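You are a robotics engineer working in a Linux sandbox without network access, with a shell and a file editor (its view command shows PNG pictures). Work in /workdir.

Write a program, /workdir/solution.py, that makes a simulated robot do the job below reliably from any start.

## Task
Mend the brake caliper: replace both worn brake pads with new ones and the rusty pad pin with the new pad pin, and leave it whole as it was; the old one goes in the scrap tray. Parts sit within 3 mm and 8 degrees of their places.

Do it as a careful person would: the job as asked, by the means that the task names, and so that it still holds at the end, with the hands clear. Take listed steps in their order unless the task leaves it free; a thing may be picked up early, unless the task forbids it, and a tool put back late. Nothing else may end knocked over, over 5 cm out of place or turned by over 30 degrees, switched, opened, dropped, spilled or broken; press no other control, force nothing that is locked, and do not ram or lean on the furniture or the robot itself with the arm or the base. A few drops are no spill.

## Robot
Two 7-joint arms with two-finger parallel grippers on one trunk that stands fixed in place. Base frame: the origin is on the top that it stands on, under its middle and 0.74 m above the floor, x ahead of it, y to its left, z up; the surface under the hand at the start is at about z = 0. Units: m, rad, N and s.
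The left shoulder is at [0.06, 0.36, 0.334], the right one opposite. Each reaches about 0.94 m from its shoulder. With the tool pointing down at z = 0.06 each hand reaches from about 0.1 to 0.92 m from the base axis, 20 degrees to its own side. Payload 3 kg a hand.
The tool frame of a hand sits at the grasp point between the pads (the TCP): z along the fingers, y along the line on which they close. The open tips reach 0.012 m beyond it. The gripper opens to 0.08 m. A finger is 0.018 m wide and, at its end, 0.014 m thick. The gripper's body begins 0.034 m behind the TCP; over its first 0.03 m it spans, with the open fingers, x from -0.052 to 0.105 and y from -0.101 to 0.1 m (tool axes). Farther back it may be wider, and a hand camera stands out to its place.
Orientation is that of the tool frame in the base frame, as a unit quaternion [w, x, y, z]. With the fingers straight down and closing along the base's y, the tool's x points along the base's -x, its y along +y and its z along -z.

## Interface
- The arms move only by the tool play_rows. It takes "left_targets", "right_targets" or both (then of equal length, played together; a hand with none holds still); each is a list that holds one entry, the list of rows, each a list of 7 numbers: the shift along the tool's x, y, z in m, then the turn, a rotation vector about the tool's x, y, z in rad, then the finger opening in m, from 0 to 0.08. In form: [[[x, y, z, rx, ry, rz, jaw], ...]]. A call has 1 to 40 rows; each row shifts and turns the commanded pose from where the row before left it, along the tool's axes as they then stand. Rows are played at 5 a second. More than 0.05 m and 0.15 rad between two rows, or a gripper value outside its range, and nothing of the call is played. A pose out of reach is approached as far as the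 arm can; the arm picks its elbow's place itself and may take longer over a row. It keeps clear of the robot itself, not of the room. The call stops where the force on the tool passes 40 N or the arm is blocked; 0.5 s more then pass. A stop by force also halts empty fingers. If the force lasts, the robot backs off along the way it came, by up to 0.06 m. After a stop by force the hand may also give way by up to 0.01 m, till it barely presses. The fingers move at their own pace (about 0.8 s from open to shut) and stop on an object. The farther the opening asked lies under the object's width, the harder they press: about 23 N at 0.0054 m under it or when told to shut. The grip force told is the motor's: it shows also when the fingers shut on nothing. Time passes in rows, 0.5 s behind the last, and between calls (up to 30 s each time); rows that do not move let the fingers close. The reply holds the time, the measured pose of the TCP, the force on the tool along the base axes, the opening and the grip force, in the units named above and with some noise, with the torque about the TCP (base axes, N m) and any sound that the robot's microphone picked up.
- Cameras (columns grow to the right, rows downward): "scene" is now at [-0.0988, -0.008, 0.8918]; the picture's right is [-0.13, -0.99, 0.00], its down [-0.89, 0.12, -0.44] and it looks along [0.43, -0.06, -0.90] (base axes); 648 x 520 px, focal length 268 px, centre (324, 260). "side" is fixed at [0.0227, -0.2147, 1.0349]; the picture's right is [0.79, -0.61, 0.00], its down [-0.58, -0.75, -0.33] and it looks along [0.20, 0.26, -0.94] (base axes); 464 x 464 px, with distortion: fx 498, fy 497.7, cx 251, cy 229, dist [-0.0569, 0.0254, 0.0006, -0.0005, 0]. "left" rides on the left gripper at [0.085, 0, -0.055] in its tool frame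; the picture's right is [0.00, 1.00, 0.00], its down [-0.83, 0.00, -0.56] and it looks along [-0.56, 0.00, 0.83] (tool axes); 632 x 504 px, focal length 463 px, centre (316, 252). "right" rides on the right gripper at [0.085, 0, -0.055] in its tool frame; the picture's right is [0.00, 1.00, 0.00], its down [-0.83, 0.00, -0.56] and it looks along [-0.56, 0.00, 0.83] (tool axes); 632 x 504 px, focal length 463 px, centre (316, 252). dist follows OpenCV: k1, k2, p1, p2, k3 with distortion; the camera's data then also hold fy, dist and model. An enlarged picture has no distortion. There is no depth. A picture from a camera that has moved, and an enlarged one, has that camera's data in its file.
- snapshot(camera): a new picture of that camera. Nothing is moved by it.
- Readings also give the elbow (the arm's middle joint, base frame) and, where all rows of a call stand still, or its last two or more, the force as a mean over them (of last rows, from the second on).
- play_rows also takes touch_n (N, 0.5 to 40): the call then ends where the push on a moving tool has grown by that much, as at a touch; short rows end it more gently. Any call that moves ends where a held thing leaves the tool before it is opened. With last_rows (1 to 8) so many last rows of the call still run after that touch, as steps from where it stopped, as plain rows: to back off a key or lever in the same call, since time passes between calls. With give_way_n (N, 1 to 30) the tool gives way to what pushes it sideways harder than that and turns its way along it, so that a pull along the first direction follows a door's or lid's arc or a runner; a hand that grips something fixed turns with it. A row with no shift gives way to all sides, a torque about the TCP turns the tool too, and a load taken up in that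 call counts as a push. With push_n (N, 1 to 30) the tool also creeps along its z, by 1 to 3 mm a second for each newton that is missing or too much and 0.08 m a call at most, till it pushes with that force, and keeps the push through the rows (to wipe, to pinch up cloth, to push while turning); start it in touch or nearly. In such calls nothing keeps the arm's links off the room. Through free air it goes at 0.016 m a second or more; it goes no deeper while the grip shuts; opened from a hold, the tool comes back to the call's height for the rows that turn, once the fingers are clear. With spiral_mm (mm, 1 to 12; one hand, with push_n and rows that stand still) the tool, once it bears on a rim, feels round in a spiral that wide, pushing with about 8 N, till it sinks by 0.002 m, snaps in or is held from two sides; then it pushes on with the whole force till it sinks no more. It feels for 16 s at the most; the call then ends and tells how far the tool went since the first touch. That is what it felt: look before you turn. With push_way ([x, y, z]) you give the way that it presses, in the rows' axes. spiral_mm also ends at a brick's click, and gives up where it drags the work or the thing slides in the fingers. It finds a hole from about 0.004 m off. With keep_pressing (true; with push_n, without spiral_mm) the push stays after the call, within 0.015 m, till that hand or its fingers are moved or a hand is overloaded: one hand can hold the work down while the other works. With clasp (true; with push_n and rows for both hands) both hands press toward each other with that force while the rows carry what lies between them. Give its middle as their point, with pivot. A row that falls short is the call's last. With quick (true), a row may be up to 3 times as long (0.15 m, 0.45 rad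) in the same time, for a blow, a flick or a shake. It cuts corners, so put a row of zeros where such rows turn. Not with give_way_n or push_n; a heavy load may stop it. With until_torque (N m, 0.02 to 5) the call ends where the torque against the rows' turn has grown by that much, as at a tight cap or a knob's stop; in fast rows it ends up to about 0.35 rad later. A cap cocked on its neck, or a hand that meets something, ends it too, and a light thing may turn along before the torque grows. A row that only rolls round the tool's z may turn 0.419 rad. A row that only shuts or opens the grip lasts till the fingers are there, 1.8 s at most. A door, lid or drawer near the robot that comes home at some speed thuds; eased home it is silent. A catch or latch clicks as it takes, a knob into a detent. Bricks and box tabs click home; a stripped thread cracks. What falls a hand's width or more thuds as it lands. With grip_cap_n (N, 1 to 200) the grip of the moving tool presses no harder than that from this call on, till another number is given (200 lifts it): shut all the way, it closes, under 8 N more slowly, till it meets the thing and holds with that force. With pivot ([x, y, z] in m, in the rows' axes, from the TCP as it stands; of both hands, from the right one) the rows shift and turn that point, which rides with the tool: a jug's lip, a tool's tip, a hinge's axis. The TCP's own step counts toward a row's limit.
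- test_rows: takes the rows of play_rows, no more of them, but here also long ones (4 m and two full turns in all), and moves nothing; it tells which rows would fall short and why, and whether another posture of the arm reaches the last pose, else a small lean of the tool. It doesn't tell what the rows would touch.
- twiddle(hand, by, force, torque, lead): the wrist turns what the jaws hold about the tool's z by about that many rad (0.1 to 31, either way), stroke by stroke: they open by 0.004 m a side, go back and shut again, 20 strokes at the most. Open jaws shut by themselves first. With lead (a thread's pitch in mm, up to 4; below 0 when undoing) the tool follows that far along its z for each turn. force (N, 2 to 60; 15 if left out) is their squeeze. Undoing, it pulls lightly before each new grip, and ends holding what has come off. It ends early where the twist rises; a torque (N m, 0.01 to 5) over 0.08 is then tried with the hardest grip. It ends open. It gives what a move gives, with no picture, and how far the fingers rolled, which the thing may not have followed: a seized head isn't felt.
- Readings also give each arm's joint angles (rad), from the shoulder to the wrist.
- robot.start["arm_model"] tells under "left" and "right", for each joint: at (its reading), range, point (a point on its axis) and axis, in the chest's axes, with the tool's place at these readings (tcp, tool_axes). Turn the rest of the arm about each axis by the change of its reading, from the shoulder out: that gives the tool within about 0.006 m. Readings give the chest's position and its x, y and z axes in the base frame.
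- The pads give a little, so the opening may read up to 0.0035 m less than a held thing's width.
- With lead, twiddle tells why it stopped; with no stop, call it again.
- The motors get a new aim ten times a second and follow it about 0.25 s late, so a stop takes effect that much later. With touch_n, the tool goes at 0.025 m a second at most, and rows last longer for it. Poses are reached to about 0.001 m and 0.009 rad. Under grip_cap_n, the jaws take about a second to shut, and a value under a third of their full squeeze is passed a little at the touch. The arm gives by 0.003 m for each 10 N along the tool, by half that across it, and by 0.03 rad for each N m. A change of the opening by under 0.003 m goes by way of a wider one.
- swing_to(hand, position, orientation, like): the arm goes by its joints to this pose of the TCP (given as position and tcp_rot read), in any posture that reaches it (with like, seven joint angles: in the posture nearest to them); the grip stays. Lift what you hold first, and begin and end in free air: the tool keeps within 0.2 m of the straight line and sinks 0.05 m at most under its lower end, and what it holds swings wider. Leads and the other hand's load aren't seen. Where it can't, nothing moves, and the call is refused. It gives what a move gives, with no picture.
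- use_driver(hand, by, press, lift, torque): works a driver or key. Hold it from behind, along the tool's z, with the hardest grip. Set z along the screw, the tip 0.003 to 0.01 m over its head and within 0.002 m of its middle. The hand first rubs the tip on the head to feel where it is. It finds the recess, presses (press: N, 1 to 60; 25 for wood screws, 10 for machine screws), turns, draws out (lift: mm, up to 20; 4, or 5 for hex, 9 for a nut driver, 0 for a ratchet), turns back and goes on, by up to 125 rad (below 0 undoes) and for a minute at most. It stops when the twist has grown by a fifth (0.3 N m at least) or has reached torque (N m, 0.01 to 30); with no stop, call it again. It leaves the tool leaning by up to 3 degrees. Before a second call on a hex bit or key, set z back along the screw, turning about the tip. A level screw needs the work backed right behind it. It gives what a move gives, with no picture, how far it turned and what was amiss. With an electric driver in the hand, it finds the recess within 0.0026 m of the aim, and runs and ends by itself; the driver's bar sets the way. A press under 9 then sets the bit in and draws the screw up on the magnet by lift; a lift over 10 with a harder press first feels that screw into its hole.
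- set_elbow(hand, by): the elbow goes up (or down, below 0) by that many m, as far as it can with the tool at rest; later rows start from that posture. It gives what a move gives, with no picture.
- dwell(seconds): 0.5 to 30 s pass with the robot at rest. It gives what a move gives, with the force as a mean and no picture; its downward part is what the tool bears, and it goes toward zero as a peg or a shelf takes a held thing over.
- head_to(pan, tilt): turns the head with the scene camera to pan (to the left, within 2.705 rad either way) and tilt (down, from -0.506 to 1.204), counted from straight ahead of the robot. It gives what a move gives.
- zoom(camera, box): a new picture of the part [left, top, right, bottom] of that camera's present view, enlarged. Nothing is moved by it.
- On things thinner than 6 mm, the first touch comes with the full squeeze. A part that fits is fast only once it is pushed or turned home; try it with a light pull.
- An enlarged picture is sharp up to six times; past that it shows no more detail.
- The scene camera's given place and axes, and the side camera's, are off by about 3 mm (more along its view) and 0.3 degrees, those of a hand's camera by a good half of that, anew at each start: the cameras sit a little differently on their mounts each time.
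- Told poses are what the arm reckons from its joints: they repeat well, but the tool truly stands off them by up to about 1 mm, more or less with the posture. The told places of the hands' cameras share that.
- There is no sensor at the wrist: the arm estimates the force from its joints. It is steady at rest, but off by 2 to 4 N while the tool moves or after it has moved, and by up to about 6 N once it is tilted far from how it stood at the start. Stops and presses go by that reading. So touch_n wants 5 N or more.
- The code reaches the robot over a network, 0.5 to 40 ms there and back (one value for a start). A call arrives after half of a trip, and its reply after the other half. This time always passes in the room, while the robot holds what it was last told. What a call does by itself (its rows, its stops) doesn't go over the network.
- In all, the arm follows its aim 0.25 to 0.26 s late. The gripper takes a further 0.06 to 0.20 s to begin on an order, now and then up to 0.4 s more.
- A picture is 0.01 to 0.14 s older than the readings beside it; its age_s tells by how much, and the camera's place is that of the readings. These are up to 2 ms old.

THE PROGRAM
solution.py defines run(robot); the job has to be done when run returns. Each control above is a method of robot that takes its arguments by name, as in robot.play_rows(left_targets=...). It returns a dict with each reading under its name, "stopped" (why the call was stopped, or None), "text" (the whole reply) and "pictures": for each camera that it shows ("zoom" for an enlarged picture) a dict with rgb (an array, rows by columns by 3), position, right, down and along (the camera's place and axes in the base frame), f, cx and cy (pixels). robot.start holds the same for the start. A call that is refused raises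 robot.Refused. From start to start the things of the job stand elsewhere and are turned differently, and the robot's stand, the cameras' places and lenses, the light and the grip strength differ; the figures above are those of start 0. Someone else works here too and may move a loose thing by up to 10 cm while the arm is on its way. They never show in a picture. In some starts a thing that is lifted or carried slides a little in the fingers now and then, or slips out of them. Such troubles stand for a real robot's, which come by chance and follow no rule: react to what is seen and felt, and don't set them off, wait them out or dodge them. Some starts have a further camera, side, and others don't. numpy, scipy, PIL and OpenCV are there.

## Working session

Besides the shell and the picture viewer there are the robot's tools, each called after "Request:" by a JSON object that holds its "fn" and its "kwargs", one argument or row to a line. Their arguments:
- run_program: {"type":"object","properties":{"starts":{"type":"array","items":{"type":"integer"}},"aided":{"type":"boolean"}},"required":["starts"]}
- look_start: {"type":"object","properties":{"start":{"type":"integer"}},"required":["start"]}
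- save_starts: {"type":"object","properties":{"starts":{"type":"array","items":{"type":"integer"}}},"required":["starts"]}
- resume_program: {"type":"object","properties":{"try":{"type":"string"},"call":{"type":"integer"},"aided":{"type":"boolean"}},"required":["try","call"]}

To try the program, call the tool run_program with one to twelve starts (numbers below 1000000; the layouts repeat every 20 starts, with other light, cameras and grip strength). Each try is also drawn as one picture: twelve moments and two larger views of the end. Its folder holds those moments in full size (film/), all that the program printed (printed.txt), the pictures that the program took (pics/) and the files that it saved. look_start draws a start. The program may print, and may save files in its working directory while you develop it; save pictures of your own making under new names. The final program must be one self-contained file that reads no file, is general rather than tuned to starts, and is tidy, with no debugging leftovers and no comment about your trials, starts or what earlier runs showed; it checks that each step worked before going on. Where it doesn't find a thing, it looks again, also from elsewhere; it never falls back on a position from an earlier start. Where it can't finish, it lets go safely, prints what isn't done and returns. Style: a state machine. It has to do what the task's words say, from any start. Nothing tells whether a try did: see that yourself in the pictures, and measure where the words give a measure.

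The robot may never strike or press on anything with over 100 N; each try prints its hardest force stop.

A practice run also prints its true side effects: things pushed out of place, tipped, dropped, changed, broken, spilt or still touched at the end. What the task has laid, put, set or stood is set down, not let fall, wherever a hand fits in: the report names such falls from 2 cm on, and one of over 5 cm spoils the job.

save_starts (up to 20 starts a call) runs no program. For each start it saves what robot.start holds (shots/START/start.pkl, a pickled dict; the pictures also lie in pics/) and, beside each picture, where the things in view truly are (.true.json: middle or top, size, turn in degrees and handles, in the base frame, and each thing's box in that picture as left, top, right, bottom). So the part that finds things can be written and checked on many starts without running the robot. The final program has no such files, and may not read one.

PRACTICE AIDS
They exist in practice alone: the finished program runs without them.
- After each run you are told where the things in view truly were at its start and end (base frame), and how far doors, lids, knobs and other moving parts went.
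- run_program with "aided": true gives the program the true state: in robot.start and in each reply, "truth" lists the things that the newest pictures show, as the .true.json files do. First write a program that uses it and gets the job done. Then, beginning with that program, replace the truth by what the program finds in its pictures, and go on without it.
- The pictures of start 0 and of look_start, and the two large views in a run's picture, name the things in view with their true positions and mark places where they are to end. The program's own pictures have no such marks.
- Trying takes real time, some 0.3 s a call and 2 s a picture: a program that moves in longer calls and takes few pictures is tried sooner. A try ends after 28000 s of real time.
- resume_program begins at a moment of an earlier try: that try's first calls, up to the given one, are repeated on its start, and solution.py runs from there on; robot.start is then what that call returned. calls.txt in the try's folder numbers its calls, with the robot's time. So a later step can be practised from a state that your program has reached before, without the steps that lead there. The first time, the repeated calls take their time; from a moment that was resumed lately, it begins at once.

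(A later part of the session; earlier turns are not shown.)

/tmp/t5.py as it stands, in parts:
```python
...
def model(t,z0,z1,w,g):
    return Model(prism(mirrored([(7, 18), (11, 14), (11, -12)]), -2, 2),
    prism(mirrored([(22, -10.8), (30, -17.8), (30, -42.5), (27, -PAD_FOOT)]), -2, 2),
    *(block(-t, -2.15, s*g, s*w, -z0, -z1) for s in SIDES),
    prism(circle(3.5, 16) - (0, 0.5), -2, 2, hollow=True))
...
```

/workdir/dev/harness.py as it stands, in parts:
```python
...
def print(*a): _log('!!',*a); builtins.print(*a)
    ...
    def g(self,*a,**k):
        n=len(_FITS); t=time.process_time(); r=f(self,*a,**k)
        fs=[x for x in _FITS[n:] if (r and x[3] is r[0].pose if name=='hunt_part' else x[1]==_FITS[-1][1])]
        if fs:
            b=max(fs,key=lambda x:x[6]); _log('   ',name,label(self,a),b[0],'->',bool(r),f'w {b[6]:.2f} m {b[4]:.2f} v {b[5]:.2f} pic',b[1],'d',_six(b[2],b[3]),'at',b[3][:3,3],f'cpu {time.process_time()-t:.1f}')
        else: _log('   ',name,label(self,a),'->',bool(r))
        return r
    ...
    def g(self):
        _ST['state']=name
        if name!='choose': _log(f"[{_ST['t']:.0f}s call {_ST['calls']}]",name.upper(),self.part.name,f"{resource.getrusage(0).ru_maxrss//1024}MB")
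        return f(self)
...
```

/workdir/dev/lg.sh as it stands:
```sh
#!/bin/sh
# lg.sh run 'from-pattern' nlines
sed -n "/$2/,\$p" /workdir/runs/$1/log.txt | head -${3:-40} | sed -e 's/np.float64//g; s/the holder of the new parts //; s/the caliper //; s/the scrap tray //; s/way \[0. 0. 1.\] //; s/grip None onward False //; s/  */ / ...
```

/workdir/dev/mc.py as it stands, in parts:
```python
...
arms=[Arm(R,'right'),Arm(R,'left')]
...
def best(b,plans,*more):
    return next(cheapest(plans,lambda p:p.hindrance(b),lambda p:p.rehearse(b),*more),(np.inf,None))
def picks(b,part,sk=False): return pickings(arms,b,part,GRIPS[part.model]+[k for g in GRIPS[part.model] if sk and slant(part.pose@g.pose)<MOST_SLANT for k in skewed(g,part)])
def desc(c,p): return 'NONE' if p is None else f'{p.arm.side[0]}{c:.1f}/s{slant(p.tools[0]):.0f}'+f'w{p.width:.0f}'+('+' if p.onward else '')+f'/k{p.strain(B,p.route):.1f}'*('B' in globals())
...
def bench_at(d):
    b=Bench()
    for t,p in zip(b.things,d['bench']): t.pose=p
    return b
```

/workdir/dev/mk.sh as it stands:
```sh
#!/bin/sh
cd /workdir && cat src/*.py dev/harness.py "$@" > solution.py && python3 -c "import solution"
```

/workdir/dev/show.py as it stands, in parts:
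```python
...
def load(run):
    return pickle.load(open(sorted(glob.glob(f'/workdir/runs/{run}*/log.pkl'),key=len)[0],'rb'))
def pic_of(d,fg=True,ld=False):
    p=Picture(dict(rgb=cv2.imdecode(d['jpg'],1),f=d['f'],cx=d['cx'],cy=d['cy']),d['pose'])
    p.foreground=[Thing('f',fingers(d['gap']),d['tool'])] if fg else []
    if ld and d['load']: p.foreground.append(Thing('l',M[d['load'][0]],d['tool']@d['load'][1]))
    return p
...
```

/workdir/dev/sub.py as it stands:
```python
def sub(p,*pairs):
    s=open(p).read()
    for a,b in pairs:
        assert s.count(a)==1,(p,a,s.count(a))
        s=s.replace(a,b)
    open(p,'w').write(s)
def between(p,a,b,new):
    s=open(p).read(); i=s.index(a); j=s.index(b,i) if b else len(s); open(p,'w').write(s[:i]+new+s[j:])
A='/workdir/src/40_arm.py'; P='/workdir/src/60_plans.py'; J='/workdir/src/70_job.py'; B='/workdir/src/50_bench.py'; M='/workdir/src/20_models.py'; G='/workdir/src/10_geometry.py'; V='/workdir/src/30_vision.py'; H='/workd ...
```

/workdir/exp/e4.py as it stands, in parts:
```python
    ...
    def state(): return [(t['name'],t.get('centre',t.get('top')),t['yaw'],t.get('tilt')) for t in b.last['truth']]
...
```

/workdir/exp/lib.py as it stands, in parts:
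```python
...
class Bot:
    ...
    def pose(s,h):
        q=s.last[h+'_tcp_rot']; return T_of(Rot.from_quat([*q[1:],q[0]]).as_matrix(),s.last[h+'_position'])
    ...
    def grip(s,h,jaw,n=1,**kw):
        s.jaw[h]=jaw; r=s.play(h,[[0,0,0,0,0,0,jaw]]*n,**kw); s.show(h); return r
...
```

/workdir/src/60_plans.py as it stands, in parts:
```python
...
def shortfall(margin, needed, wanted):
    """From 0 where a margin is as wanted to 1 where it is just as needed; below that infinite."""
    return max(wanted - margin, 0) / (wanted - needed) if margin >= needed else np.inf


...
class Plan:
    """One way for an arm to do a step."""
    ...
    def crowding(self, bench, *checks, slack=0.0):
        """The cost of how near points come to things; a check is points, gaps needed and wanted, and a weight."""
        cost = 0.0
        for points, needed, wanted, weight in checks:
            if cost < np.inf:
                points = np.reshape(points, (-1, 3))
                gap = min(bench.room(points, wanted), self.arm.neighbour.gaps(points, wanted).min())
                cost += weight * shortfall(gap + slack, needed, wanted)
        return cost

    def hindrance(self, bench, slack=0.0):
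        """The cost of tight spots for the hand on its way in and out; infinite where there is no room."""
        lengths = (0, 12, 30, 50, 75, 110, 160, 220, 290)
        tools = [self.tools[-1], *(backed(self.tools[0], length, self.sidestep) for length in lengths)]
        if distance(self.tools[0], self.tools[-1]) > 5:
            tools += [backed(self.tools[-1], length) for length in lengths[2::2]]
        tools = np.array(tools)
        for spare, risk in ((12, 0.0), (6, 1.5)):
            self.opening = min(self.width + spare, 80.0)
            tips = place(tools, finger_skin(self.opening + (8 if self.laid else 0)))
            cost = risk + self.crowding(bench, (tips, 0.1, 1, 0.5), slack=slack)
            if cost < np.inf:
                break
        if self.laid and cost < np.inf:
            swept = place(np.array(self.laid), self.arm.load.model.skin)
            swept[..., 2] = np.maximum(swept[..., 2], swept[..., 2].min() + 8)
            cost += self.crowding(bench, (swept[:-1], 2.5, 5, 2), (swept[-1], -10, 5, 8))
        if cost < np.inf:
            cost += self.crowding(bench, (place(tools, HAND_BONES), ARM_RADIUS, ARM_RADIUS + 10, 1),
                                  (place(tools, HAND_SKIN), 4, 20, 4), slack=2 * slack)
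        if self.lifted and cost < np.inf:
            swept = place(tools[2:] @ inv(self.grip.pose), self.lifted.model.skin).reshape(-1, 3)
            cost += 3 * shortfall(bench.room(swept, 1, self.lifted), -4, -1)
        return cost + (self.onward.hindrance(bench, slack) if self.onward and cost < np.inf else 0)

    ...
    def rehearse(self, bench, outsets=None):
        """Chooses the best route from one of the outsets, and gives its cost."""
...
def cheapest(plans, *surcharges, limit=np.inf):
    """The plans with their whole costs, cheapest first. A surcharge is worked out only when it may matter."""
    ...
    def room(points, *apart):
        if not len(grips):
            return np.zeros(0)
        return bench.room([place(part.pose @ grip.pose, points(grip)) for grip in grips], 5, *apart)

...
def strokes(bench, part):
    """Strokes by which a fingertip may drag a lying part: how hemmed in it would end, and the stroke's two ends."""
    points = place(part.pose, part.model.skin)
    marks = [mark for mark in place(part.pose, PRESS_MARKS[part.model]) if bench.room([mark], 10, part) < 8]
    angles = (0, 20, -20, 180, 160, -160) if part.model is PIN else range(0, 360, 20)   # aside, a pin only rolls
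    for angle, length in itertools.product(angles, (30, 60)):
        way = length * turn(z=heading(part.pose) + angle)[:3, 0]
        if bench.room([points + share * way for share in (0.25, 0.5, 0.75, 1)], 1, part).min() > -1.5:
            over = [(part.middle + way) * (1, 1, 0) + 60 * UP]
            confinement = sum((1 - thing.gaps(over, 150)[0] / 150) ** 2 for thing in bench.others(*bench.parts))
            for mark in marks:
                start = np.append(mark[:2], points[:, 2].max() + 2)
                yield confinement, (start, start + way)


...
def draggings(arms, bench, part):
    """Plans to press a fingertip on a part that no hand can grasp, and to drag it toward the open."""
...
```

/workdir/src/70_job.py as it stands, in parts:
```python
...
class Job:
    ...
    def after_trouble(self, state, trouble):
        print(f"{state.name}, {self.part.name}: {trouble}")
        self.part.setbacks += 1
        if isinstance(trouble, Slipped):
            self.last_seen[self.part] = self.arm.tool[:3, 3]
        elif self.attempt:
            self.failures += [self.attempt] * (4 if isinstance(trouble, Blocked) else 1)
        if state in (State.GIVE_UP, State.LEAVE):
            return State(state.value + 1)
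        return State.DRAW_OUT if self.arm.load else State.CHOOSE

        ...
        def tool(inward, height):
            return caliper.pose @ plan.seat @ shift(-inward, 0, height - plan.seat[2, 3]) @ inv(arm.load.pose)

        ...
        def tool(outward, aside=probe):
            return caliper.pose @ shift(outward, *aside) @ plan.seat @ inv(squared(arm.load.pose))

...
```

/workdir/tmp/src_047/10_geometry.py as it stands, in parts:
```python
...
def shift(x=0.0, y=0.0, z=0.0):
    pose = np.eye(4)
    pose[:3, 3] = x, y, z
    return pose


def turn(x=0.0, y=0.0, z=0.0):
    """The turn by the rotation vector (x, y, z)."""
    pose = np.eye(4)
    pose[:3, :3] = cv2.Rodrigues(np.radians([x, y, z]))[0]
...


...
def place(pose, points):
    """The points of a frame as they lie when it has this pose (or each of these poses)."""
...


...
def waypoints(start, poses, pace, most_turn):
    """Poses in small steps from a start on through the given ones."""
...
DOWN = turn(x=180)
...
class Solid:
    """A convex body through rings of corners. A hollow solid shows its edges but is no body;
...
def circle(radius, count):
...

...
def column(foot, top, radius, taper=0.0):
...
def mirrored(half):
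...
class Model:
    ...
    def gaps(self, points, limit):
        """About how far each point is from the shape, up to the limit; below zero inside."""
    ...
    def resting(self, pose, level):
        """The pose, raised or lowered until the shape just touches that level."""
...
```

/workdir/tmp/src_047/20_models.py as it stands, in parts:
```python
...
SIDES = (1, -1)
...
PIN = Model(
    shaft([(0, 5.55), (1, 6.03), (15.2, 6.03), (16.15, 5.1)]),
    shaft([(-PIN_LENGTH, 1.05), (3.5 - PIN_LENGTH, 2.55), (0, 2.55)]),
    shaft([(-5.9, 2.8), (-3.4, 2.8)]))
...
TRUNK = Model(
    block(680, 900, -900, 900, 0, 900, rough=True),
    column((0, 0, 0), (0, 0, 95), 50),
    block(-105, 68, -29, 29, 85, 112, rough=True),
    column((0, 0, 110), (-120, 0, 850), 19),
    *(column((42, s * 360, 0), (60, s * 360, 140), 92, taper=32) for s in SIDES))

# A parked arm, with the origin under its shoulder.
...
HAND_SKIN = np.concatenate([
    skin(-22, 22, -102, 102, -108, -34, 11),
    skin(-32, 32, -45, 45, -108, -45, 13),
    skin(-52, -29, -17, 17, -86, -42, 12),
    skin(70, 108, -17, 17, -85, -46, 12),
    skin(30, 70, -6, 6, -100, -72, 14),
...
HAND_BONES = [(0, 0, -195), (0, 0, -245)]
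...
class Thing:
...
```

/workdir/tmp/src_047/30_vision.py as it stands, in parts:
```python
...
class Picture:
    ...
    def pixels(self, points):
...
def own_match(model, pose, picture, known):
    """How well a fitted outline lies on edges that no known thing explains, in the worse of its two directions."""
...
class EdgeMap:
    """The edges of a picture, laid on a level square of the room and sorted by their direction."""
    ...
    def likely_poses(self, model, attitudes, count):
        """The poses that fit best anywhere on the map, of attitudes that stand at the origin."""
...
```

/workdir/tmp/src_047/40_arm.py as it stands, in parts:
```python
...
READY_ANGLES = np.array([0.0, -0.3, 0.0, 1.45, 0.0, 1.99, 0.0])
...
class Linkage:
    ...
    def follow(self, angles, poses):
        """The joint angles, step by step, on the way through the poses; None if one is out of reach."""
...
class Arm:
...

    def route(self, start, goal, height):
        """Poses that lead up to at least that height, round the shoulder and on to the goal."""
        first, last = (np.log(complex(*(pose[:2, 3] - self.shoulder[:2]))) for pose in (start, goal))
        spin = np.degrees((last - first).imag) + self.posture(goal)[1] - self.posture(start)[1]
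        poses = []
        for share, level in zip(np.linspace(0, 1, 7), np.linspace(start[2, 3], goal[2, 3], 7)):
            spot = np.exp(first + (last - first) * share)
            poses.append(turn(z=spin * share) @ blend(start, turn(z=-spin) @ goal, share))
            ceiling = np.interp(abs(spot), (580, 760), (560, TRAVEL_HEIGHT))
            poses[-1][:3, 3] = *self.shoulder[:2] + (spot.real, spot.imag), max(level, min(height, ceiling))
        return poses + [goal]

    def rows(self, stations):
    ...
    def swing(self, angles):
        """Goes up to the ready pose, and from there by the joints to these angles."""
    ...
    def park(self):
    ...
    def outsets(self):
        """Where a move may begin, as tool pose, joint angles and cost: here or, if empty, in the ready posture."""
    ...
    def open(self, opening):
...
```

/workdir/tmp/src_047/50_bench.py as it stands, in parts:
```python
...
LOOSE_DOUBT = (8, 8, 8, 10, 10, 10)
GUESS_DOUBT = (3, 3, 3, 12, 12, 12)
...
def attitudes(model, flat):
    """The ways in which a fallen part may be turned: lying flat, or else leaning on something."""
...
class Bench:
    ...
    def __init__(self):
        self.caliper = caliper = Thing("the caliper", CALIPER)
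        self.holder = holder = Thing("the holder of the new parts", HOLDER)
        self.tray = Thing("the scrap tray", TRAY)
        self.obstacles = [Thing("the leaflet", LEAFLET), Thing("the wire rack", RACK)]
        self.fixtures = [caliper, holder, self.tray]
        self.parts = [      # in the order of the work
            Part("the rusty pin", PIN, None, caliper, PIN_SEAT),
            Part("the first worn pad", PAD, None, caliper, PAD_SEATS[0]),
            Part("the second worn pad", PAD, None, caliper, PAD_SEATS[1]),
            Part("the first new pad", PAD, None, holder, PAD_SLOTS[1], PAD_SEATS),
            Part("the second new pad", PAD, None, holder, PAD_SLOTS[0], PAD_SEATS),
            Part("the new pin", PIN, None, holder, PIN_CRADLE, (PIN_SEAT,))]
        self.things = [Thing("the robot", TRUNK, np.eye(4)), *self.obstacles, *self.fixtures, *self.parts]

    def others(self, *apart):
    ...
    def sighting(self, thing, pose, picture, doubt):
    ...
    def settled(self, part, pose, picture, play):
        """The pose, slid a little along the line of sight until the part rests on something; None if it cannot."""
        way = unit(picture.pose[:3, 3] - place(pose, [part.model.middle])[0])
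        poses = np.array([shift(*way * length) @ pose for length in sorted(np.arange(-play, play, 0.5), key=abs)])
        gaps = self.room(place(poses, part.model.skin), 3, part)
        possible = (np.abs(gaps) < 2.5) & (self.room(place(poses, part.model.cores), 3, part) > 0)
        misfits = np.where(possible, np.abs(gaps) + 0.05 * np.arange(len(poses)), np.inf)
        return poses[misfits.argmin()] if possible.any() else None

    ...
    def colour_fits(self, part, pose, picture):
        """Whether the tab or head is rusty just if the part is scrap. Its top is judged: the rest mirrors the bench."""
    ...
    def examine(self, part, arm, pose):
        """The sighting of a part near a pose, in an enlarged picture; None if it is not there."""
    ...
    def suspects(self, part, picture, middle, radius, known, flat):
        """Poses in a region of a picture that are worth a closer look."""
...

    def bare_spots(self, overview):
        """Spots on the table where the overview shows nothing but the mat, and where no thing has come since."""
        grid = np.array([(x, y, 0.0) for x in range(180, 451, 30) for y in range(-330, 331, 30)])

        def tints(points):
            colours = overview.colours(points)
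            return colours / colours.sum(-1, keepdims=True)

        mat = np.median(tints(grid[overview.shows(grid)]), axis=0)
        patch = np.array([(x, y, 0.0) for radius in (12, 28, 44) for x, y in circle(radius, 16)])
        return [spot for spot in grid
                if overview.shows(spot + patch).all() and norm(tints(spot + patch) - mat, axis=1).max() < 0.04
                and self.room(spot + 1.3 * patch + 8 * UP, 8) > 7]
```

View /workdir/dev/out.png

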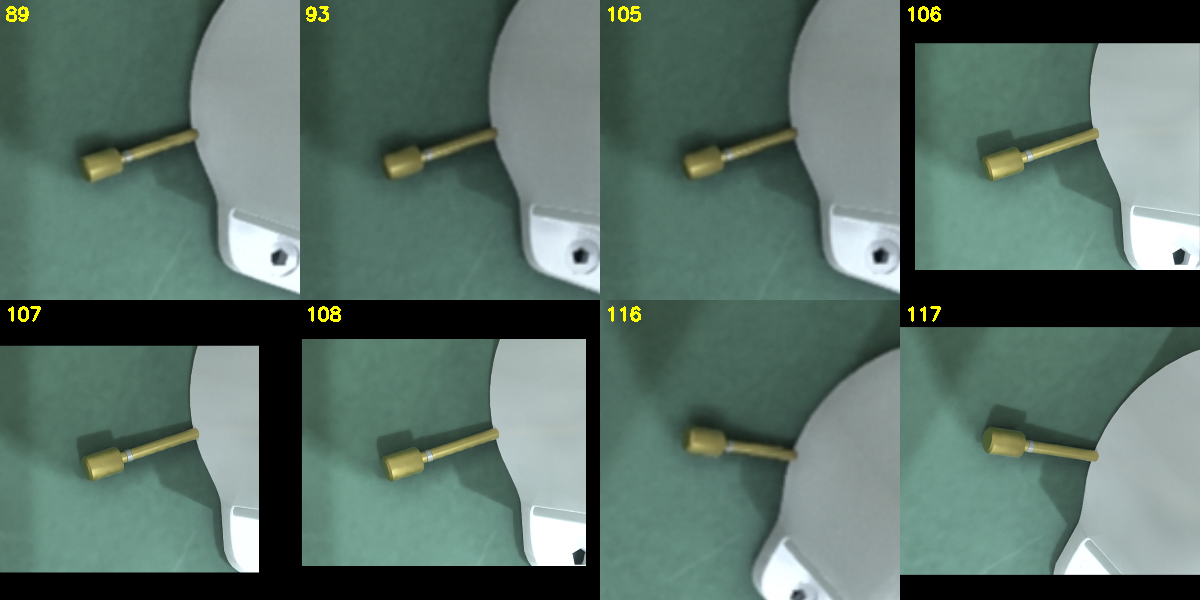

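```bash
cd /workdir; cat > /tmp/q.py <<'EOF'
exec(open('/workdir/dev/mc.py').read())
P,F=pickle.load(open('/workdir/runs/048_start64/log.pkl','rb'))
tiles=[]
for i in (93,286,246):
    p=pic_of(P[i]); s=1.5; X,Y=np.meshgrid(np.arange(420)/s-80,-220-np.arange(420)/s)
    px=p.pixels(np.c_[X.ravel(),Y.ravel(),0*X.ravel()]).reshape(420,420,2).astype(np.float32)
    t=cv2.remap(p.rgb,px,None,1); eye=p.pose[:3,3]
    def uv(q):
        q=np.atleast_2d(q); g=eye+(q-eye)*(eye[2]/(eye[2]-q[:,2:])); return np.round(np.c_[(g[:,0]+80)*s,(-220-g[:,1])*s]).astype(np.int32)
    for x in range(-80,201,20):
        for y in range(-500,-219,20): cv2.circle(t,uv([x,y,0.])[0].tolist(),2 if (x==60 or y==-360) else 1,(255,0,0),-1)
    for b in TRUNK.bodies:
        if b.rings[...,1].mean()<-250:
            for r in b.rings: cv2.polylines(t,[uv(r)],True,(255,255,0))
    tiles.append(t)
cv2.imwrite('/workdir/dev/out.png',np.hstack(tiles)[...,::-1])
EOF
python3 /tmp/q.py
```

```text
(no output)
```

View /workdir/dev/out.png

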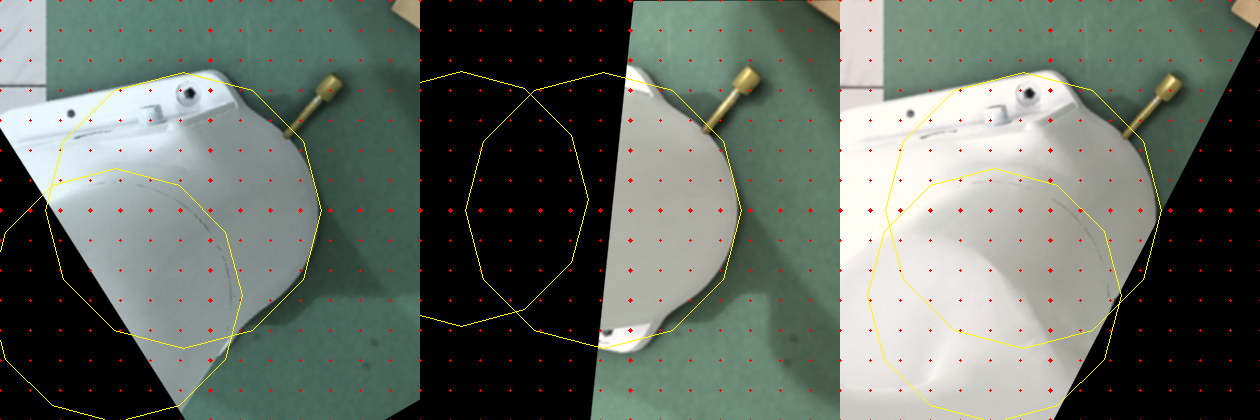

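```bash
cd /workdir/dev && python3 - <<'EOF'
from sub import *
sub(M,("""    *(column((42, s * 360, 0), (60, s * 360, 140), 92, taper=32) for s in SIDES))
""","""    *(column((60, s * 360, 0), (60, s * 360, 140), 72, taper=13) for s in SIDES),
    *(Solid([[(x, s * 360 + y, z) for y, x in mirrored([(62, -95), (93, 66), (62, 88)])] for z in (0, 20)], rough=True)
      for s in SIDES))
"""))
EOF
cd /workdir; dev/mk.sh; cat > /tmp/q.py <<'EOF'
exec(open('/workdir/dev/mc.py').read())
P,F=pickle.load(open('/workdir/runs/048_start64/log.pkl','rb'))
class A:
    def picture(s,*a,**k): p=pic_of(P[s.i]); p.white=P[s.i]['white']; return p
a=A(); B=b=bench_at(P[93]); part=b.parts[5]
a.i=93; sus=b.suspects(part,a.picture(),np.array([214,-222,8.]),230,b.others(),True); print([s[:3,3].round() for s in sus])
for a.i in (106,117,126,132,262,280):
    s=b.examine(part,a,sus[0]); print(a.i,s and (round(s.weight,2),s.pose[:3,3].round(1),s.pose[:3,0].round(2)))
    if s: pose=s.pose
part.pose=pose
print(desc(*best(b,picks(b,part,True))))
EOF
python3 /tmp/q.py; tail -c 700 dev/x_state_b.py
```

```text
[array([ 134., -284.,   11.]), array([ 232., -160.,   14.])]
106 None
117 None
126 None
132 None
262 None
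280 None
.61787612697921], [0.0018712888646808484, -0.007580645172007553, 0.9999695155837308, 182.5520815441259], [0.0, 0.0, 0.0, 1.0]], [[0.2611915753081077, -0.9652582506411097, 0.007447855888380123, 236.3327167260714], [0.9652452914886591, 0.2611008088364477, -0.011309062026797575, -29.349888216667566], [0.008971524231825057, 0.010142839553981372, 0.9999083130761238, 182.72888152394796], [0.0, 0.0, 0.0, 1.0]], [[-0.9969283123758296, 0.0018095464820930105, 0.07829856655781958, 314.87924533362906], [-0.001803991074108013, -0.9999983627694242, 0.00014168512763881993, 151.8789674041999], [0.07829869475083662, -7.364790479801089e-20, 0.9969299445800168, 5.610269587852303], [0.0, 0.0, 0.0, 1.0]]]
_K=11Traceback (most recent call last):
  File "/tmp/q.py", line 10, in <module>
    part.pose=pose
              ^^^^
NameError: name 'pose' is not defined
```

```bash
cd /workdir; cat > /tmp/q.py <<'EOF'
exec(open('/workdir/dev/mc.py').read())
P,F=pickle.load(open('/workdir/runs/048_start64/log.pkl','rb'))
class A:
    def picture(s,*a,**k): p=pic_of(P[s.i]); p.white=P[s.i]['white']; return p
a=A(); B=b=bench_at(P[93]); part=b.parts[5]
a.i=93; sus=b.suspects(part,a.picture(),np.array([214,-222,8.]),230,b.others(),True); print([(s[:3,3].round(),s[:3,0].round(2)) for s in sus])
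for a.i in (106,117,132,280):
    pic=a.picture()
    for doubt in (GUESS_DOUBT,LOOSE_DOUBT):
        s=b.sighting(part,sus[0],pic,doubt); print(a.i,round(s.weight,2),s.pose[:3,3].round(1),s.pose[:3,0].round(2),b.colour_fits(part,s.pose,pic),round(own_match(PIN,s.pose,pic,b.others(part)),2),b.settled(part,s.pose,pic,8) is not None)
e=EdgeMap(pic_of(P[93]),np.array([214,-222,14.]),230,.9,b.others()); g=e.likely_poses(PIN,[PIN.resting(x,8) for x in attitudes(PIN,True)],14)[0]; print(g[:3,3],g[:3,0])
EOF
python3 /tmp/q.py
```

```text
[(array([ 134., -284.,   11.]), array([ 0.54,  0.82, -0.19])), (array([ 232., -160.,   14.]), array([ 0.61,  0.76, -0.2 ]))]
106 0.63 [ 135.8 -282.2    7.9] [0.66 0.74 0.07] True 0.5 False
106 0.67 [ 135.3 -282.6    4.5] [0.66 0.74 0.07] True 0.53 False
117 0.63 [ 135.8 -281.9    7.4] [0.66 0.75 0.06] True 0.46 False
117 0.42 [ 135.4 -283.1    8.9] [ 0.62  0.78 -0.1 ] True 0.18 False
132 0.62 [ 133.8 -280.9    8.5] [0.66 0.75 0.  ] True 0.47 False
132 0.65 [ 133.7 -280.7    4.9] [0.66 0.75 0.01] True 0.47 False
280 0.61 [ 135.9 -281.2    9.8] [ 0.66  0.75 -0.01] True 0.44 False
280 0.62 [ 135.9 -280.3    6.1] [0.66 0.75 0.02] True 0.43 False
[ 138.26 -280.4    13.98] [0.67 0.74 0.08]
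```

```bash
cd /workdir/dev && python3 - <<'EOF'
from sub import *
sub(B,("""        self.things = [Thing("the robot", TRUNK, np.eye(4)), *self.obstacles,""","""        self.trunk = Thing("the robot", TRUNK, np.eye(4))
        self.things = [self.trunk, *self.obstacles,"""),
("""        gaps = self.room(place(poses, part.model.skin), 3, part)
        possible = (np.abs(gaps) < 2.5) & (self.room(place(poses, part.model.cores), 3, part) > 0)
""","""        gaps = self.clearance(part, poses)
        possible = (np.abs(gaps) < 2.5) & (self.room(place(poses, part.model.cores), 3, part) > 0)
"""),
("""    def bare_spots(self, overview):""","""    def clearance(self, part, poses):
        \"\"\"The part's gap to what is nearest, in each pose. The robot's feet do not count: it may slide under them.\"\"\"
        return self.room(place(np.asarray(poses), part.model.skin), 3, part, self.trunk)

    def bare_spots(self, overview):"""))
sub(P,("""            swept = place(tools[2:] @ inv(self.grip.pose), self.lifted.model.skin).reshape(-1, 3)
            cost += 3 * shortfall(bench.room(swept, 1, self.lifted), -4, -1)
""","""            cost += 3 * shortfall(bench.clearance(self.lifted, tools[2:] @ inv(self.grip.pose)).min(), -4, -1)
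"""),
("""    points = place(part.pose, part.model.skin)
    marks""","""    top = place(part.pose, part.model.corners)[:, 2].max()
    marks"""),
("bench.room([points + share * way for share in (0.25, 0.5, 0.75, 1)], 1, part).min() > -1.5","bench.clearance(part, [shift(*share * way) @ part.pose for share in (0.25, 0.5, 0.75, 1)]).min() > -1.5"),
("points[:, 2].max() + 2)","top + 2)"))
EOF
cd /workdir; dev/mk.sh; cat > /tmp/q.py <<'EOF'
exec(open('/workdir/dev/mc.py').read())
P,F=pickle.load(open('/workdir/runs/048_start64/log.pkl','rb'))
class A:
    def picture(s,*a,**k): p=pic_of(P[s.i]); p.white=P[s.i]['white']; return p
a=A(); B=b=bench_at(P[93]); part=b.parts[5]
a.i=93; sus=b.suspects(part,a.picture(),np.array([214,-222,8.]),230,b.others(),True); print([s[:3,3].round() for s in sus])
for a.i in (106,117,126,132,262,280):
    s=b.examine(part,a,sus[0]); print(a.i,s and (round(s.weight,2),s.pose[:3,3].round(1),s.pose[:3,0].round(2)))
    if s: pose=s.pose
part.pose=pose
print(desc(*best(b,picks(b,part,True))))
EOF
python3 /tmp/q.py; cat > dev/state.py <<'EOF'
# state.py RUN PIC PART [x y]: writes dev/x_state.py for a resume with that part missing
import sys,pickle,numpy as np
P,F=pickle.load(open(f'/workdir/runs/{sys.argv[1]}/log.pkl','rb')); d=P[int(sys.argv[2])]
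open('/workdir/dev/x_state.py','w').write(f'''
_BENCH={[None if p is None else p.tolist() for p in d['bench']]}
def _prepare(job,robot):
    for a in job.arms: a.parked=abs(a.tool[1,3])>600
    busy=[a for a in job.arms if not a.parked]
    survey=job.survey
    def again():
        for a in busy: a.park()
        r=survey()
        for t,p in zip(job.bench.things,_BENCH): t.pose=None if p is None else np.array(p)
        job.stock_taken=True; part=job.bench.parts[{sys.argv[3]}]; part.pose=None; job.last_seen[part]=np.array([{sys.argv[4]},{sys.argv[5]},0.])
        return r
    job.survey=again
''')
EOF
python3 dev/state.py 048_start64 93 5 214 -222; dev/mk.sh dev/x_state.py; sed -n 290,292p runs/048_start64/calls.txt
```

```text
[array([ 134., -284.,   11.]), array([ 232., -160.,   14.])]
106 (np.float64(0.67), array([ 135.5, -282.4,    6.1]), array([0.66, 0.74, 0.08]))
117 (np.float64(0.63), array([ 134.9, -282.2,    5.8]), array([0.66, 0.75, 0.08]))
126 (np.float64(0.61), array([ 134.9, -282.2,    5.8]), array([0.66, 0.75, 0.08]))
132 (np.float64(0.65), array([ 133.7, -280.7,    5.9]), array([0.66, 0.75, 0.08]))
262 (np.float64(0.59), array([ 133.9, -282.9,    5.7]), array([0.66, 0.74, 0.08]))
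280 (np.float64(0.62), array([ 135.9, -280.1,    5.9]), array([0.66, 0.75, 0.08]))
l38.4/s12w12/k0.3
290 368.3 s play_rows
291 370.7 s play_rows
292 372.0 s play_rows
```

Request:
{"fn": "resume_program", "kwargs": {
  "try": "048_start64",
  "call": 291
}}

```text
start 64: the program ran to its end; ended at 1376 s after 1102 calls; force stops 0; side effects: none; picture: runs/049_start64/film.png
truly, at the start (base frame, m): new brake pad middle [0.269, -0.255, 0.044], turned -124.0 degrees; new brake pad middle [0.297, -0.213, 0.044], turned -124.0 degrees; new pad pin middle [0.23, -0.2, 0.027], turned 1.0 degrees; worn brake pad middle [0.283, -0.047, 0.168], turned -105.0 degrees; worn brake pad middle [0.287, -0.033, 0.168], turned 75.0 degrees; rusty pad pin middle [0.283, -0.046, 0.181], turned -105.0 degrees; scrap tray top [0.234, 0.148, 0.004], turned -74.0 degrees; brake leaflet middle [0.496, -0.126, 0.133], turned -92.0 degrees; pad holder middle [0.262, -0.22, 0.014], turned -124.0 degrees
truly, at the end (base frame, m): new brake pad middle [0.284, -0.046, 0.168], turned -105.0 degrees; new brake pad middle [0.287, -0.034, 0.168], turned 75.0 degrees; new pad pin middle [0.125, -0.293, 0.005], turned 144.0 degrees; worn brake pad middle [0.278, 0.138, 0.009], turned 107.0 degrees; worn brake pad middle [0.188, 0.164, 0.009], turned 4.0 degrees; rusty pad pin middle [0.221, 0.193, 0.009], turned -66.0 degrees; scrap tray top [0.234, 0.152, 0.004], turned -74.0 degrees
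DRAG, the new pin: no hand has room for it
DRAG, the new pin: no hand has room for it
DRAG, the new pin: no hand has room for it
DRAG, the new pin: no hand has room for it
DRAG, the new pin: no hand has room for it
DRAG, the new pin: no hand has room for it
DRAG, the new pin: no hand has room for it
Traceback (most recent call last):
  File "solution.py", line 2102, in run
    try: job.run()
         ~~~~~~~^^
  File "solution.py", line 1607, in run
    state = getattr(self, state.name.lower())()
  File "solution.py", line 2060, in g
    return f(self)
  File "solution.py", line 1814, in search
    self.look_from(eye, spot)
    ~~~~~~~~~~~~~~^^^^^^^^^^^
  File "solution.py", line 1655, in look_from
    plan = self.best_plan(plan for arm in arms for plan in lookouts(arm, eye, target, rolls))
  File "solution.py", line 2050, in _bp
    try: p=_best(self,plans,*sur)
           ~~~~~^^^^^^^^^^^^^^^^^
  File "solution.py", line 1636, in best_plan
    self.arm.park()
    ~~~~~~~~~~~~~^^
  File "solution.py", line 925, in park
    self.swing(PARKED_ANGLES)
    ~~~~~~~~~~^^^^^^^^^^^^^^^
  File "solution.py", line 918, in swing
    self.readings = self.robot.swing_to(
                    ~~~~~~~~~~~~~~~~~~~^
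  File "solution.py", line 2078, in g
    if _ST['calls']>1100: raise KeyboardInterrupt('too many calls')
                          ^^^^^^^^^^^^^^^^^^^^^^^^^^^^^^^^^^^^^^^^^
KeyboardInterrupt: too many calls
```

```bash
cd /workdir; dev/lg.sh 049_start64 'APPROACH' 135 400 > /tmp/l.txt; grep -v "^ x" /tmp/l.txt | head -6 | cut -c1-150; grep "^ x" /tmp/l.txt | sed -E 's/row [0-9, ]+//g; s/short by.*rad//' | cut -c1-120| sort | uniq -c | sort -rn | head; grep "^ x" /tmp/l.txt | grep -oE "short by [0-9.]+" | cut -d' ' -f3 | tr '\n' ' '; grep -m1 find_part runs/049_start64/log.txt | cut -c1-200
```

```text
[449s call 83] APPROACH the new pin 260MB
 no plan; tests 60 cpu 28.6
[467s call 148] DRAG the new pin 260MB
 no plan; tests 50 cpu 59.0
!! DRAG, the new pin: no hand has room for it
[467s call 198] SEARCH the new pin 260MB
     94  x left hand would fall short: (: the arm would meet the robot's body; ; another posture of the arm reaches the last pos
      9  x left hand would fall short: (: the arm would meet the other arm; ; no clear posture reaches the last pose from here; 
      6  x left hand would fall short: (: the arm would meet the other arm; ; another posture of the arm reaches the last pose)
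      3  x left hand would fall short: (: the arm would meet the other arm; ; another posture of the arm reaches the
      2  x left hand would fall short: (: the arm would meet the robot's body; ; no clear posture reaches the last pose from her
      2  x left hand would fall short: (: the arm would meet the other arm; ; no clear posture reaches the last pose from 
      2  x left hand would fall short: (: the arm would meet the other arm; ; another posture of the arm reaches the las
      1  x left hand would fall short: (: the arm would meet the other arm; ; no clear posture reaches the last pose from he
      1  x left hand would fall short: (: the arm would meet the other arm; ; no clear posture reaches the last po
0.041 0.04 0.026 0.034 0.034 0.025 0.008 0.04 0.043 0.034 0.007 0.013 0.033 0.033 0.033 0.034 0.029 0.041 0.004 0.038 0.041 0.032 0.032 0.004 0.042 0.026 0.013 0.007 0.026 0.032 0.009 0.027 0.032 0.031 0.028 0.004 0.026 0.031 0.025 0.007 0.012 0.042 0.004 0.025 0.033 0.025 0.025 0.026 0.029 0.024 0.008 0.031 0.016 0.034 0.007 0.023 0.011 0.034 0.023 0.004 0.024 0.023 0.043 0.023 0.023 0.018 0.024 0.024 0.02 0.02 0.043 0.018 0.02 0.02 0.02 0.043 0.02 0.043 0.043 0.004 0.042 0.004 0.043 0.018 0.042 0.025 0.018 0.04 0.025 0.026 0.004 0.018 0.018 0.045 0.025 0.005 0.042 0.005 0.034 0.045 0.04 0.044 0.045 0.04 0.045 0.034 0.018 0.028 0.007 0.007 0.041 0.04 0.012 0.031 0.041 0.041 0.029 0.009 0.009 0.039     find_part the new pin true [] PIN -> False w 0.47 m 0.47 v 1.00 pic [34] d [-0.8  1.1 -0.9  1.6  1.6  1. ] at [263.  -47.2 198.5] cpu 8.1
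```

```bash
cd /workdir; cat > dev/x_guard.py <<'EOF'
def _prepare(job,robot):
    def run():
        right,left=job.arms; rng=np.random.default_rng(1); out=[]
        right.swing(READY_ANGLES); right.park(); left.swing(READY_ANGLES); arm=left
        while len(out)<500:
            a=rng.uniform(0,100); r=rng.uniform(90,220)
            tool=shift(60+r*np.cos(np.radians(a)),-360+r*np.sin(np.radians(a)),rng.uniform(12,40))@turn(*rng.normal(0,22,2))@turn(z=rng.uniform(0,360))@DOWN
            p=Plan(arm,[tool],12,0.)
            if p.cost==np.inf or p.hindrance(job.bench)==np.inf or p.rehearse(job.bench,arm.outsets()[:1])==np.inf: continue
            for c in (1,1.5,2,3):
                st=waypoints(arm.aim,p.route.poses+[tool],50*c,20*c); rows=arm.rows(st)
                if len(rows)<=40: break
            t=robot.test_rows(left_targets=[rows])['text']
            out.append((tool,t,arm.linkage.follow(p.route.angles,p.route.poses+[tool])))
        pickle.dump(out,open('guard.pkl','wb'))
    job.run=run
EOF
dev/mk.sh dev/x_guard.py
```

```text
(no output)
```

Request:
{"fn": "run_program", "kwargs": {
  "starts": [4],
  "aided": true
}}

```text
start 4: the program ran to its end; ended at 61 s after 506 calls; force stops 0; side effects: none; picture: runs/050_start4/film.png
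truly, at the start (base frame, m): new brake pad middle [0.269, -0.255, 0.044], turned -124.0 degrees; new brake pad middle [0.297, -0.213, 0.044], turned -124.0 degrees; new pad pin middle [0.23, -0.2, 0.027], turned 1.0 degrees; worn brake pad middle [0.283, -0.047, 0.168], turned -105.0 degrees; worn brake pad middle [0.287, -0.033, 0.168], turned 75.0 degrees; rusty pad pin middle [0.283, -0.046, 0.181], turned -105.0 degrees; scrap tray top [0.234, 0.148, 0.004], turned -74.0 degrees; brake leaflet middle [0.496, -0.126, 0.133], turned -92.0 degrees
truly, at the end (base frame, m): new brake pad middle [0.269, -0.255, 0.044], turned -124.0 degrees; new brake pad middle [0.297, -0.213, 0.044], turned -124.0 degrees; new pad pin middle [0.23, -0.2, 0.027], turned 1.0 degrees; worn brake pad middle [0.283, -0.047, 0.168], turned -105.0 degrees; worn brake pad middle [0.287, -0.033, 0.168], turned 75.0 degrees; rusty pad pin middle [0.283, -0.046, 0.181], turned -105.0 degrees; scrap tray top [0.234, 0.148, 0.004], turned -74.0 degrees
```

```bash
cd /workdir; cat > dev/guard.py <<'EOF'
exec(open('/workdir/dev/mc.py').read())
import collections,re
D=pickle.load(open('/workdir/runs/050_start4/guard.pkl','rb'))
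lab=np.array(['body' if "robot's body" in t else 'arm' if 'other arm' in t else 'x' if 'fall short' in t else 'ok' for _,t,_ in D]); print(collections.Counter(lab))
T=np.array([d[0] for d in D]); L=arms[1].linkage
def seg(p,a,b):
    a,b=np.array(a,float),np.array(b,float); s=np.clip((p-a)@(b-a)/((b-a)@(b-a)),0,1); return norm(p-a-s[...,None]*(b-a),axis=-1)
def sep(name,v,k='body'):
    m=(lab==k)|(lab=='ok'); v=np.array(v)[m]; y=lab[m]==k; e=[((v<t)!=y).sum() for t in v]; print(name,'errors',min(e),'at',v[np.argmin(e)].round())
bones=np.array([L.bones(d[2][-1]) for d in D])
if __name__=='__main__':
  for k in ('body','arm'):
    print(k)
    sep('hand-foot',seg(place(T,HAND_SKIN),(60,-360,0),(60,-360,140)).min(1),k)
    sep('hand-sh',seg(place(T,HAND_SKIN),(60,-360,140),(60,-360,334)).min(1),k)
    sep('tcp-foot',seg(T[:,:3,3],(60,-360,0),(60,-360,140)),k)
    sep('bones-post',seg(bones,(0,0,110),(-120,0,850)).min(1),k)
    sep('bones-axis',seg(bones,(0,0,0),(0,0,850)).min(1),k)
    sep('bones-sh',seg(bones,(60,-360,0),(60,-360,334)).min(1),k)
    sep('bones-x',bones[:,3:,0].min(1),k); sep('hand-x',place(T,HAND_SKIN)[...,0].min(1),k)
  im=np.full((500,500,3),255,np.uint8)
  for t,l in zip(T,lab): cv2.circle(im,(int((t[0,3]-20)*1.8),int(490-(t[1,3]+365)*2)),3,dict(body=(0,0,255),arm=(255,0,0),ok=(0,180,0),x=(0,0,0))[l],-1)
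  cv2.imwrite('/workdir/dev/out.png',im)
EOF
python3 dev/guard.py
```

```text
Counter({np.str_('ok'): 332, np.str_('body'): 115, np.str_('arm'): 53})
body
hand-foot errors 28 at 99.0
hand-sh errors 53 at 101.0
tcp-foot errors 87 at 156.0
bones-post errors 115 at 91.0
bones-axis errors 114 at 65.0
bones-sh errors 113 at 161.0
bones-x errors 108 at 15.0
hand-x errors 114 at -44.0
arm
hand-foot errors 22 at 94.0
hand-sh errors 32 at 91.0
tcp-foot errors 48 at 142.0
bones-post errors 53 at 75.0
bones-axis errors 53 at 18.0
bones-sh errors 53 at 135.0
bones-x errors 53 at -10.0
hand-x errors 53 at -76.0
```

```bash
cd /workdir; cat > /tmp/q.py <<'EOF'
__name__='x'
exec(open('/workdir/dev/guard.py').read())
from scipy.optimize import minimize
y=lab!='ok'
def rep(name,v):
    e=[((v<t)!=y).sum() for t in v]; print(name,'errors',min(e),'at',v[np.argmin(e)].round(),'ok min',np.sort(v[~y])[:4].round(),'bad max',np.sort(v[y])[-4:].round())
ax=((60,-360,0),(60,-360,334))
rep('skin',seg(place(T,HAND_SKIN),*ax).min(1))
nocam=HAND_SKIN[np.abs(HAND_SKIN[:,0])<46]
rep('nocam',seg(place(T,nocam),*ax).min(1))
rep('trunk gap',np.array([TRUNK.gaps(place(t,HAND_SKIN),99).min() for t in T]))
def parts(p):
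    a,z,r1,zf,r2,z3,r3,x0,z0,cx,cz,r4,tap=p
    A,B=(x0,-360,z0),(60,-360,334)
    def d(P): 
        P=place(T,P); return (seg(P,A,B)+tap*(np.clip(P[...,2],0,200)-100)/100).min(1)
    return np.array([d([(0,s*a,z) for s in np.linspace(-1,1,9)])-r1, d([(0,s*50,zf) for s in (-1,0,1)])-r2, d([(0,0,q) for q in np.linspace(z3,-250,6)])-r3, d([(cx,0,cz)])-r4])
def f(p): return parts(p).min(0)
p=np.array([65,-70,130,0,100,-130,130,60,40,90,-65,100,0.])
for s in (8,4,2):
    p=minimize(lambda p:np.logaddexp(0,np.where(y,1,-1)*f(p)/s).sum(),p,method='Powell').x; print(p.round()); rep('fit',f(p))
print(collections.Counter(zip(parts(p).argmin(0)[y].tolist(),lab[y].tolist())))
EOF
python3 /tmp/q.py
```

```text
Traceback (most recent call last):
  File "/tmp/q.py", line 2, in <module>
    exec(open('/workdir/dev/guard.py').read())
    ~~~~^^^^^^^^^^^^^^^^^^^^^^^^^^^^^^^^^^^^^^
  File "<string>", line 1, in <module>
  File "<string>", line 1, in <module>
  File "<string>", line 2, in <module>
  File "<string>", line 2, in <module>
  File "/workdir/src/20_models.py", line 153, in <module>
    @dataclass(eq=False)
     ~~~~~~~~~^^^^^^^^^^
AttributeError: 'NoneType' object has no attribute '__dict__'. Did you mean: '__dir__'?
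```

```bash
cd /workdir; sed -i "1d; s/guard.py').read())/guard.py').read().split('if __name__')[0])/" /tmp/q.py; python3 /tmp/q.py 2>&1 | tail -12
```

```text
Counter({np.str_('ok'): 332, np.str_('body'): 115, np.str_('arm'): 53})
skin errors 45 at 99.0 ok min [78. 82. 83. 83.] bad max [112. 114. 117. 129.]
nocam errors 83 at 95.0 ok min [78. 82. 83. 83.] bad max [158. 160. 177. 177.]
trunk gap errors 66 at 34.0 ok min [ 7. 10. 10. 12.] bad max [48. 54. 55. 67.]
[  60.  -57.  142.  -27.  100.  -66. -163.   68.   96.  110.  -70.  109.   11.]
fit errors 33 at -1.0 ok min [-12. -11.  -9.  -9.] bad max [ 9. 12. 15. 31.]
[  58.  -58.  144.  -27.  100.  -66. -163.   70.  107.  104.  -63.  110.   15.]
fit errors 33 at 1.0 ok min [-13. -12. -10.  -6.] bad max [ 7. 10. 14. 28.]
[  56.  -57.  193.  -27.  100.  -66. -163.   71.  228.  109.  -72.  166.   71.]
fit errors 38 at 0.0 ok min [-9. -9. -8. -4.] bad max [ 5.  7. 10. 19.]
Counter({(0, 'body'): 87, (0, 'arm'): 43, (3, 'body'): 28, (3, 'arm'): 10})
```

```bash
cd /workdir/dev && python3 - <<'EOF'
from sub import *
sub(P,("""        if cost < np.inf:
            cost += self.crowding(bench, (place(tools, HAND_BONES)""","""        if cost < np.inf:
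            cost += 12 * shortfall(self.arm.berth(tools[:2]), 82, 112)
            cost += self.crowding(bench, (place(tools, HAND_BONES)"""))
sub(A,("""    def route(self, start, goal, height):""","""    def berth(self, tools):
        \"\"\"How far the hand stays from the axes of the arms' feet, of which the robot keeps well clear.\"\"\"
        return norm(np.abs(place(tools, HAND_SKIN)[..., :2]) - np.abs(self.shoulder[:2]), axis=-1).min()

    def route(self, start, goal, height):"""))
EOF
cd /workdir; dev/mk.sh; cat > /tmp/q.py <<'EOF'
exec(open('/workdir/dev/mc.py').read())
P,F=pickle.load(open('/workdir/runs/048_start64/log.pkl','rb'))
B=b=bench_at(P[93]); part=b.parts[5]
part.pose=PIN.resting(shift(134.9,-282.2)@turn(z=48.5)@turn(y=-4.5),0)
t=time.time()
for c,p in itertools.islice(cheapest(picks(b,part,True),lambda p:p.hindrance(b),lambda p:p.rehearse(b)),0,60,6): print(desc(c,p),round(p.arm.berth(np.array(p.tools))),round(time.time()-t))
pl=draggings(arms,b,part); part.pose=None; print('drag',len(pl))
for c,p in itertools.islice(cheapest(pl,lambda p:p.hindrance(b),lambda p:p.rehearse(b)),0,60,10): print(desc(c,p),round(p.arm.berth(np.array(p.tools))),round(time.time()-t))
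EOF
python3 /tmp/q.py
```

```text
l52.3/s25w18/k0.9 92 6
l55.8/s25w48/k1.6 89 6
drag 698
l33.7/s20w68/k2.4 99 20
l36.7/s23w68/k0.5 88 23
l41.8/s20w0/k3.3 82 27
```

```bash
cd /workdir/dev && python3 - <<'EOF'
from sub import *
sub(J,("""        self.part.setbacks += 1
        if isinstance(trouble, Slipped):""","""        self.part.setbacks += 3 if isinstance(trouble, NoRoom) else 1
        if isinstance(trouble, Slipped):"""))
sub(P,("self.arm.berth(","self.arm.off_feet("))
sub(A,("def berth(","def off_feet("))
EOF
cd /workdir; dev/mk.sh dev/x_state.py
```

```text
(no output)
```

Request:
{"fn": "resume_program", "kwargs": {
  "try": "048_start64",
  "call": 291
}}

```text
start 64: the program ran to its end; ended at 921 s after 483 calls; force stops 0; side effects: none; picture: runs/051_start64/film.png
truly, at the start (base frame, m): new brake pad middle [0.269, -0.255, 0.044], turned -124.0 degrees; new brake pad middle [0.297, -0.213, 0.044], turned -124.0 degrees; new pad pin middle [0.23, -0.2, 0.027], turned 1.0 degrees; worn brake pad middle [0.283, -0.047, 0.168], turned -105.0 degrees; worn brake pad middle [0.287, -0.033, 0.168], turned 75.0 degrees; rusty pad pin middle [0.283, -0.046, 0.181], turned -105.0 degrees; scrap tray top [0.234, 0.148, 0.004], turned -74.0 degrees; brake leaflet middle [0.496, -0.126, 0.133], turned -92.0 degrees; pad holder middle [0.262, -0.22, 0.014], turned -124.0 degrees
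truly, at the end (base frame, m): new brake pad middle [0.284, -0.046, 0.168], turned -105.0 degrees; new brake pad middle [0.287, -0.034, 0.168], turned 75.0 degrees; new pad pin middle [0.125, -0.293, 0.005], turned 144.0 degrees; worn brake pad middle [0.278, 0.138, 0.009], turned 107.0 degrees; worn brake pad middle [0.188, 0.164, 0.009], turned 4.0 degrees; rusty pad pin middle [0.221, 0.193, 0.009], turned -66.0 degrees; scrap tray top [0.234, 0.152, 0.004], turned -74.0 degrees
DRAG, the new pin: the left arm fell short of its goal
DRAG, the new pin: no hand has room for it
DRAG, the new pin: no hand has room for it
DRAG, the new pin: no hand has room for it
DRAG, the new pin: no hand has room for it
Not done: the new pin is not in its seat.
```

```bash
cd /workdir; dev/lg.sh 051_start64 'APPROACH' 34 300 | sed -E 's/row [0-9, ]+//g; s/another posture.*//; s/left hand would fall short: //; s/the arm would meet//' | cut -c1-230
```

```text
[438s call 80] APPROACH the new pin 261MB
 x (:  the robot's body; short by 0.031 m and 0.0 rad; 
 x (:  the robot's body; short by 0.039 m and 0.0 rad; 
 x (:  the robot's body; short by 0.025 m and 0.0 rad; 
 x (:  the robot's body; short by 0.037 m and 0.0 rad; 
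 x (:  the robot's body; short by 0.037 m and 0.0 rad; 
 x (:  the robot's body; short by 0.019 m and 0.0 rad; 
 x (:  the robot's body; short by 0.009 m and 0.0 rad; 
 x (:  the robot's body; short by 0.017 m and 0.0 rad; 
 x (:  the robot's body; short by 0.017 m and 0.0 rad; 
 x (:  the robot's body; short by 0.03 m and 0.0 rad; 
 x (:  the robot's body; short by 0.012 m and 0.0 rad; 
 x (:  the robot's body; short by 0.029 m and 0.0 rad; 
 x (:  the robot's body; short by 0.014 m and 0.0 rad; 
 x (:  the robot's body; short by 0.014 m and 0.0 rad; 
 x (:  the robot's body; short by 0.014 m and 0.0 rad; 
 x (:  the robot's body; short by 0.012 m and 0.0 rad; 
 x (:  the robot's body; short by 0.022 m and 0.0 rad; 
 x (:  the robot's body; short by 0.009 m and 0.0 rad; 
 no plan; tests 18 cpu 10.5
[469s call 111] DRAG the new pin 261MB
 plan left cost 22.4+3.7 at [163.5 -205. 54.1] head 45 slant 41 roll -68 strain 2.8 route 0.3 step 0 tests 1 cpu 7.0
 l 495.4 {'touch_n': 12.0} p [111.6 -232.9 51.6] F [2.6 0.8 0.9] gap 80.0 0.1 []
!! DRAG, the new pin: the left arm fell short of its goal
[495s call 116] SEARCH the new pin 261MB
 plan left cost 3.1+0.0 at [235.6 -203.4 317.3] head -61 slant 27 roll -112 strain 0.0 route 0.5 step 0 tests 1 cpu 0.2
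 hunt_fixture HOLDER True w 0.75 m 0.75 v 1.00 pic [42] d [0. 0.1 -0.1 0. -0. -0. ] at [262.7 -220.8 0.9] cpu 0.4
 plan left cost 3.2+0.0 at [206.2 134.6 317.2] head 62 slant 27 roll 2 strain 0.0 route 0.3 step 0 tests 1 cpu 0.3
 hunt_fixture TRAY True w 0.69 m 0.69 v 1.00 pic [44] d [0.1 0. 0.3 -0. -0. -0. ] at [234. 152.1 0.3] cpu 0.3
 plan right cost 3.1+10.7 at [184. -315.5 387.9] head 149 slant 33 roll -79 strain 0.0 route 0.3 step 0 tests 1 cpu 0.4
 hunt_part the new pin True
 plan right cost 3.3+0.0 at [242.9 -322.7 327.1] head -109 slant 34 roll 3 strain 0.0 route 0.3 step 0 tests 1 cpu 0.2
 find_part the new pin true [] PIN True w 0.65 m 0.66 v 0.91 pic [52] d [-1.6 0.1 -2. 0.8 1.4 0. ] at [133.8 -280.3 3.9] cpu 1.7
[536s call 148] APPROACH the new pin 261MB
```

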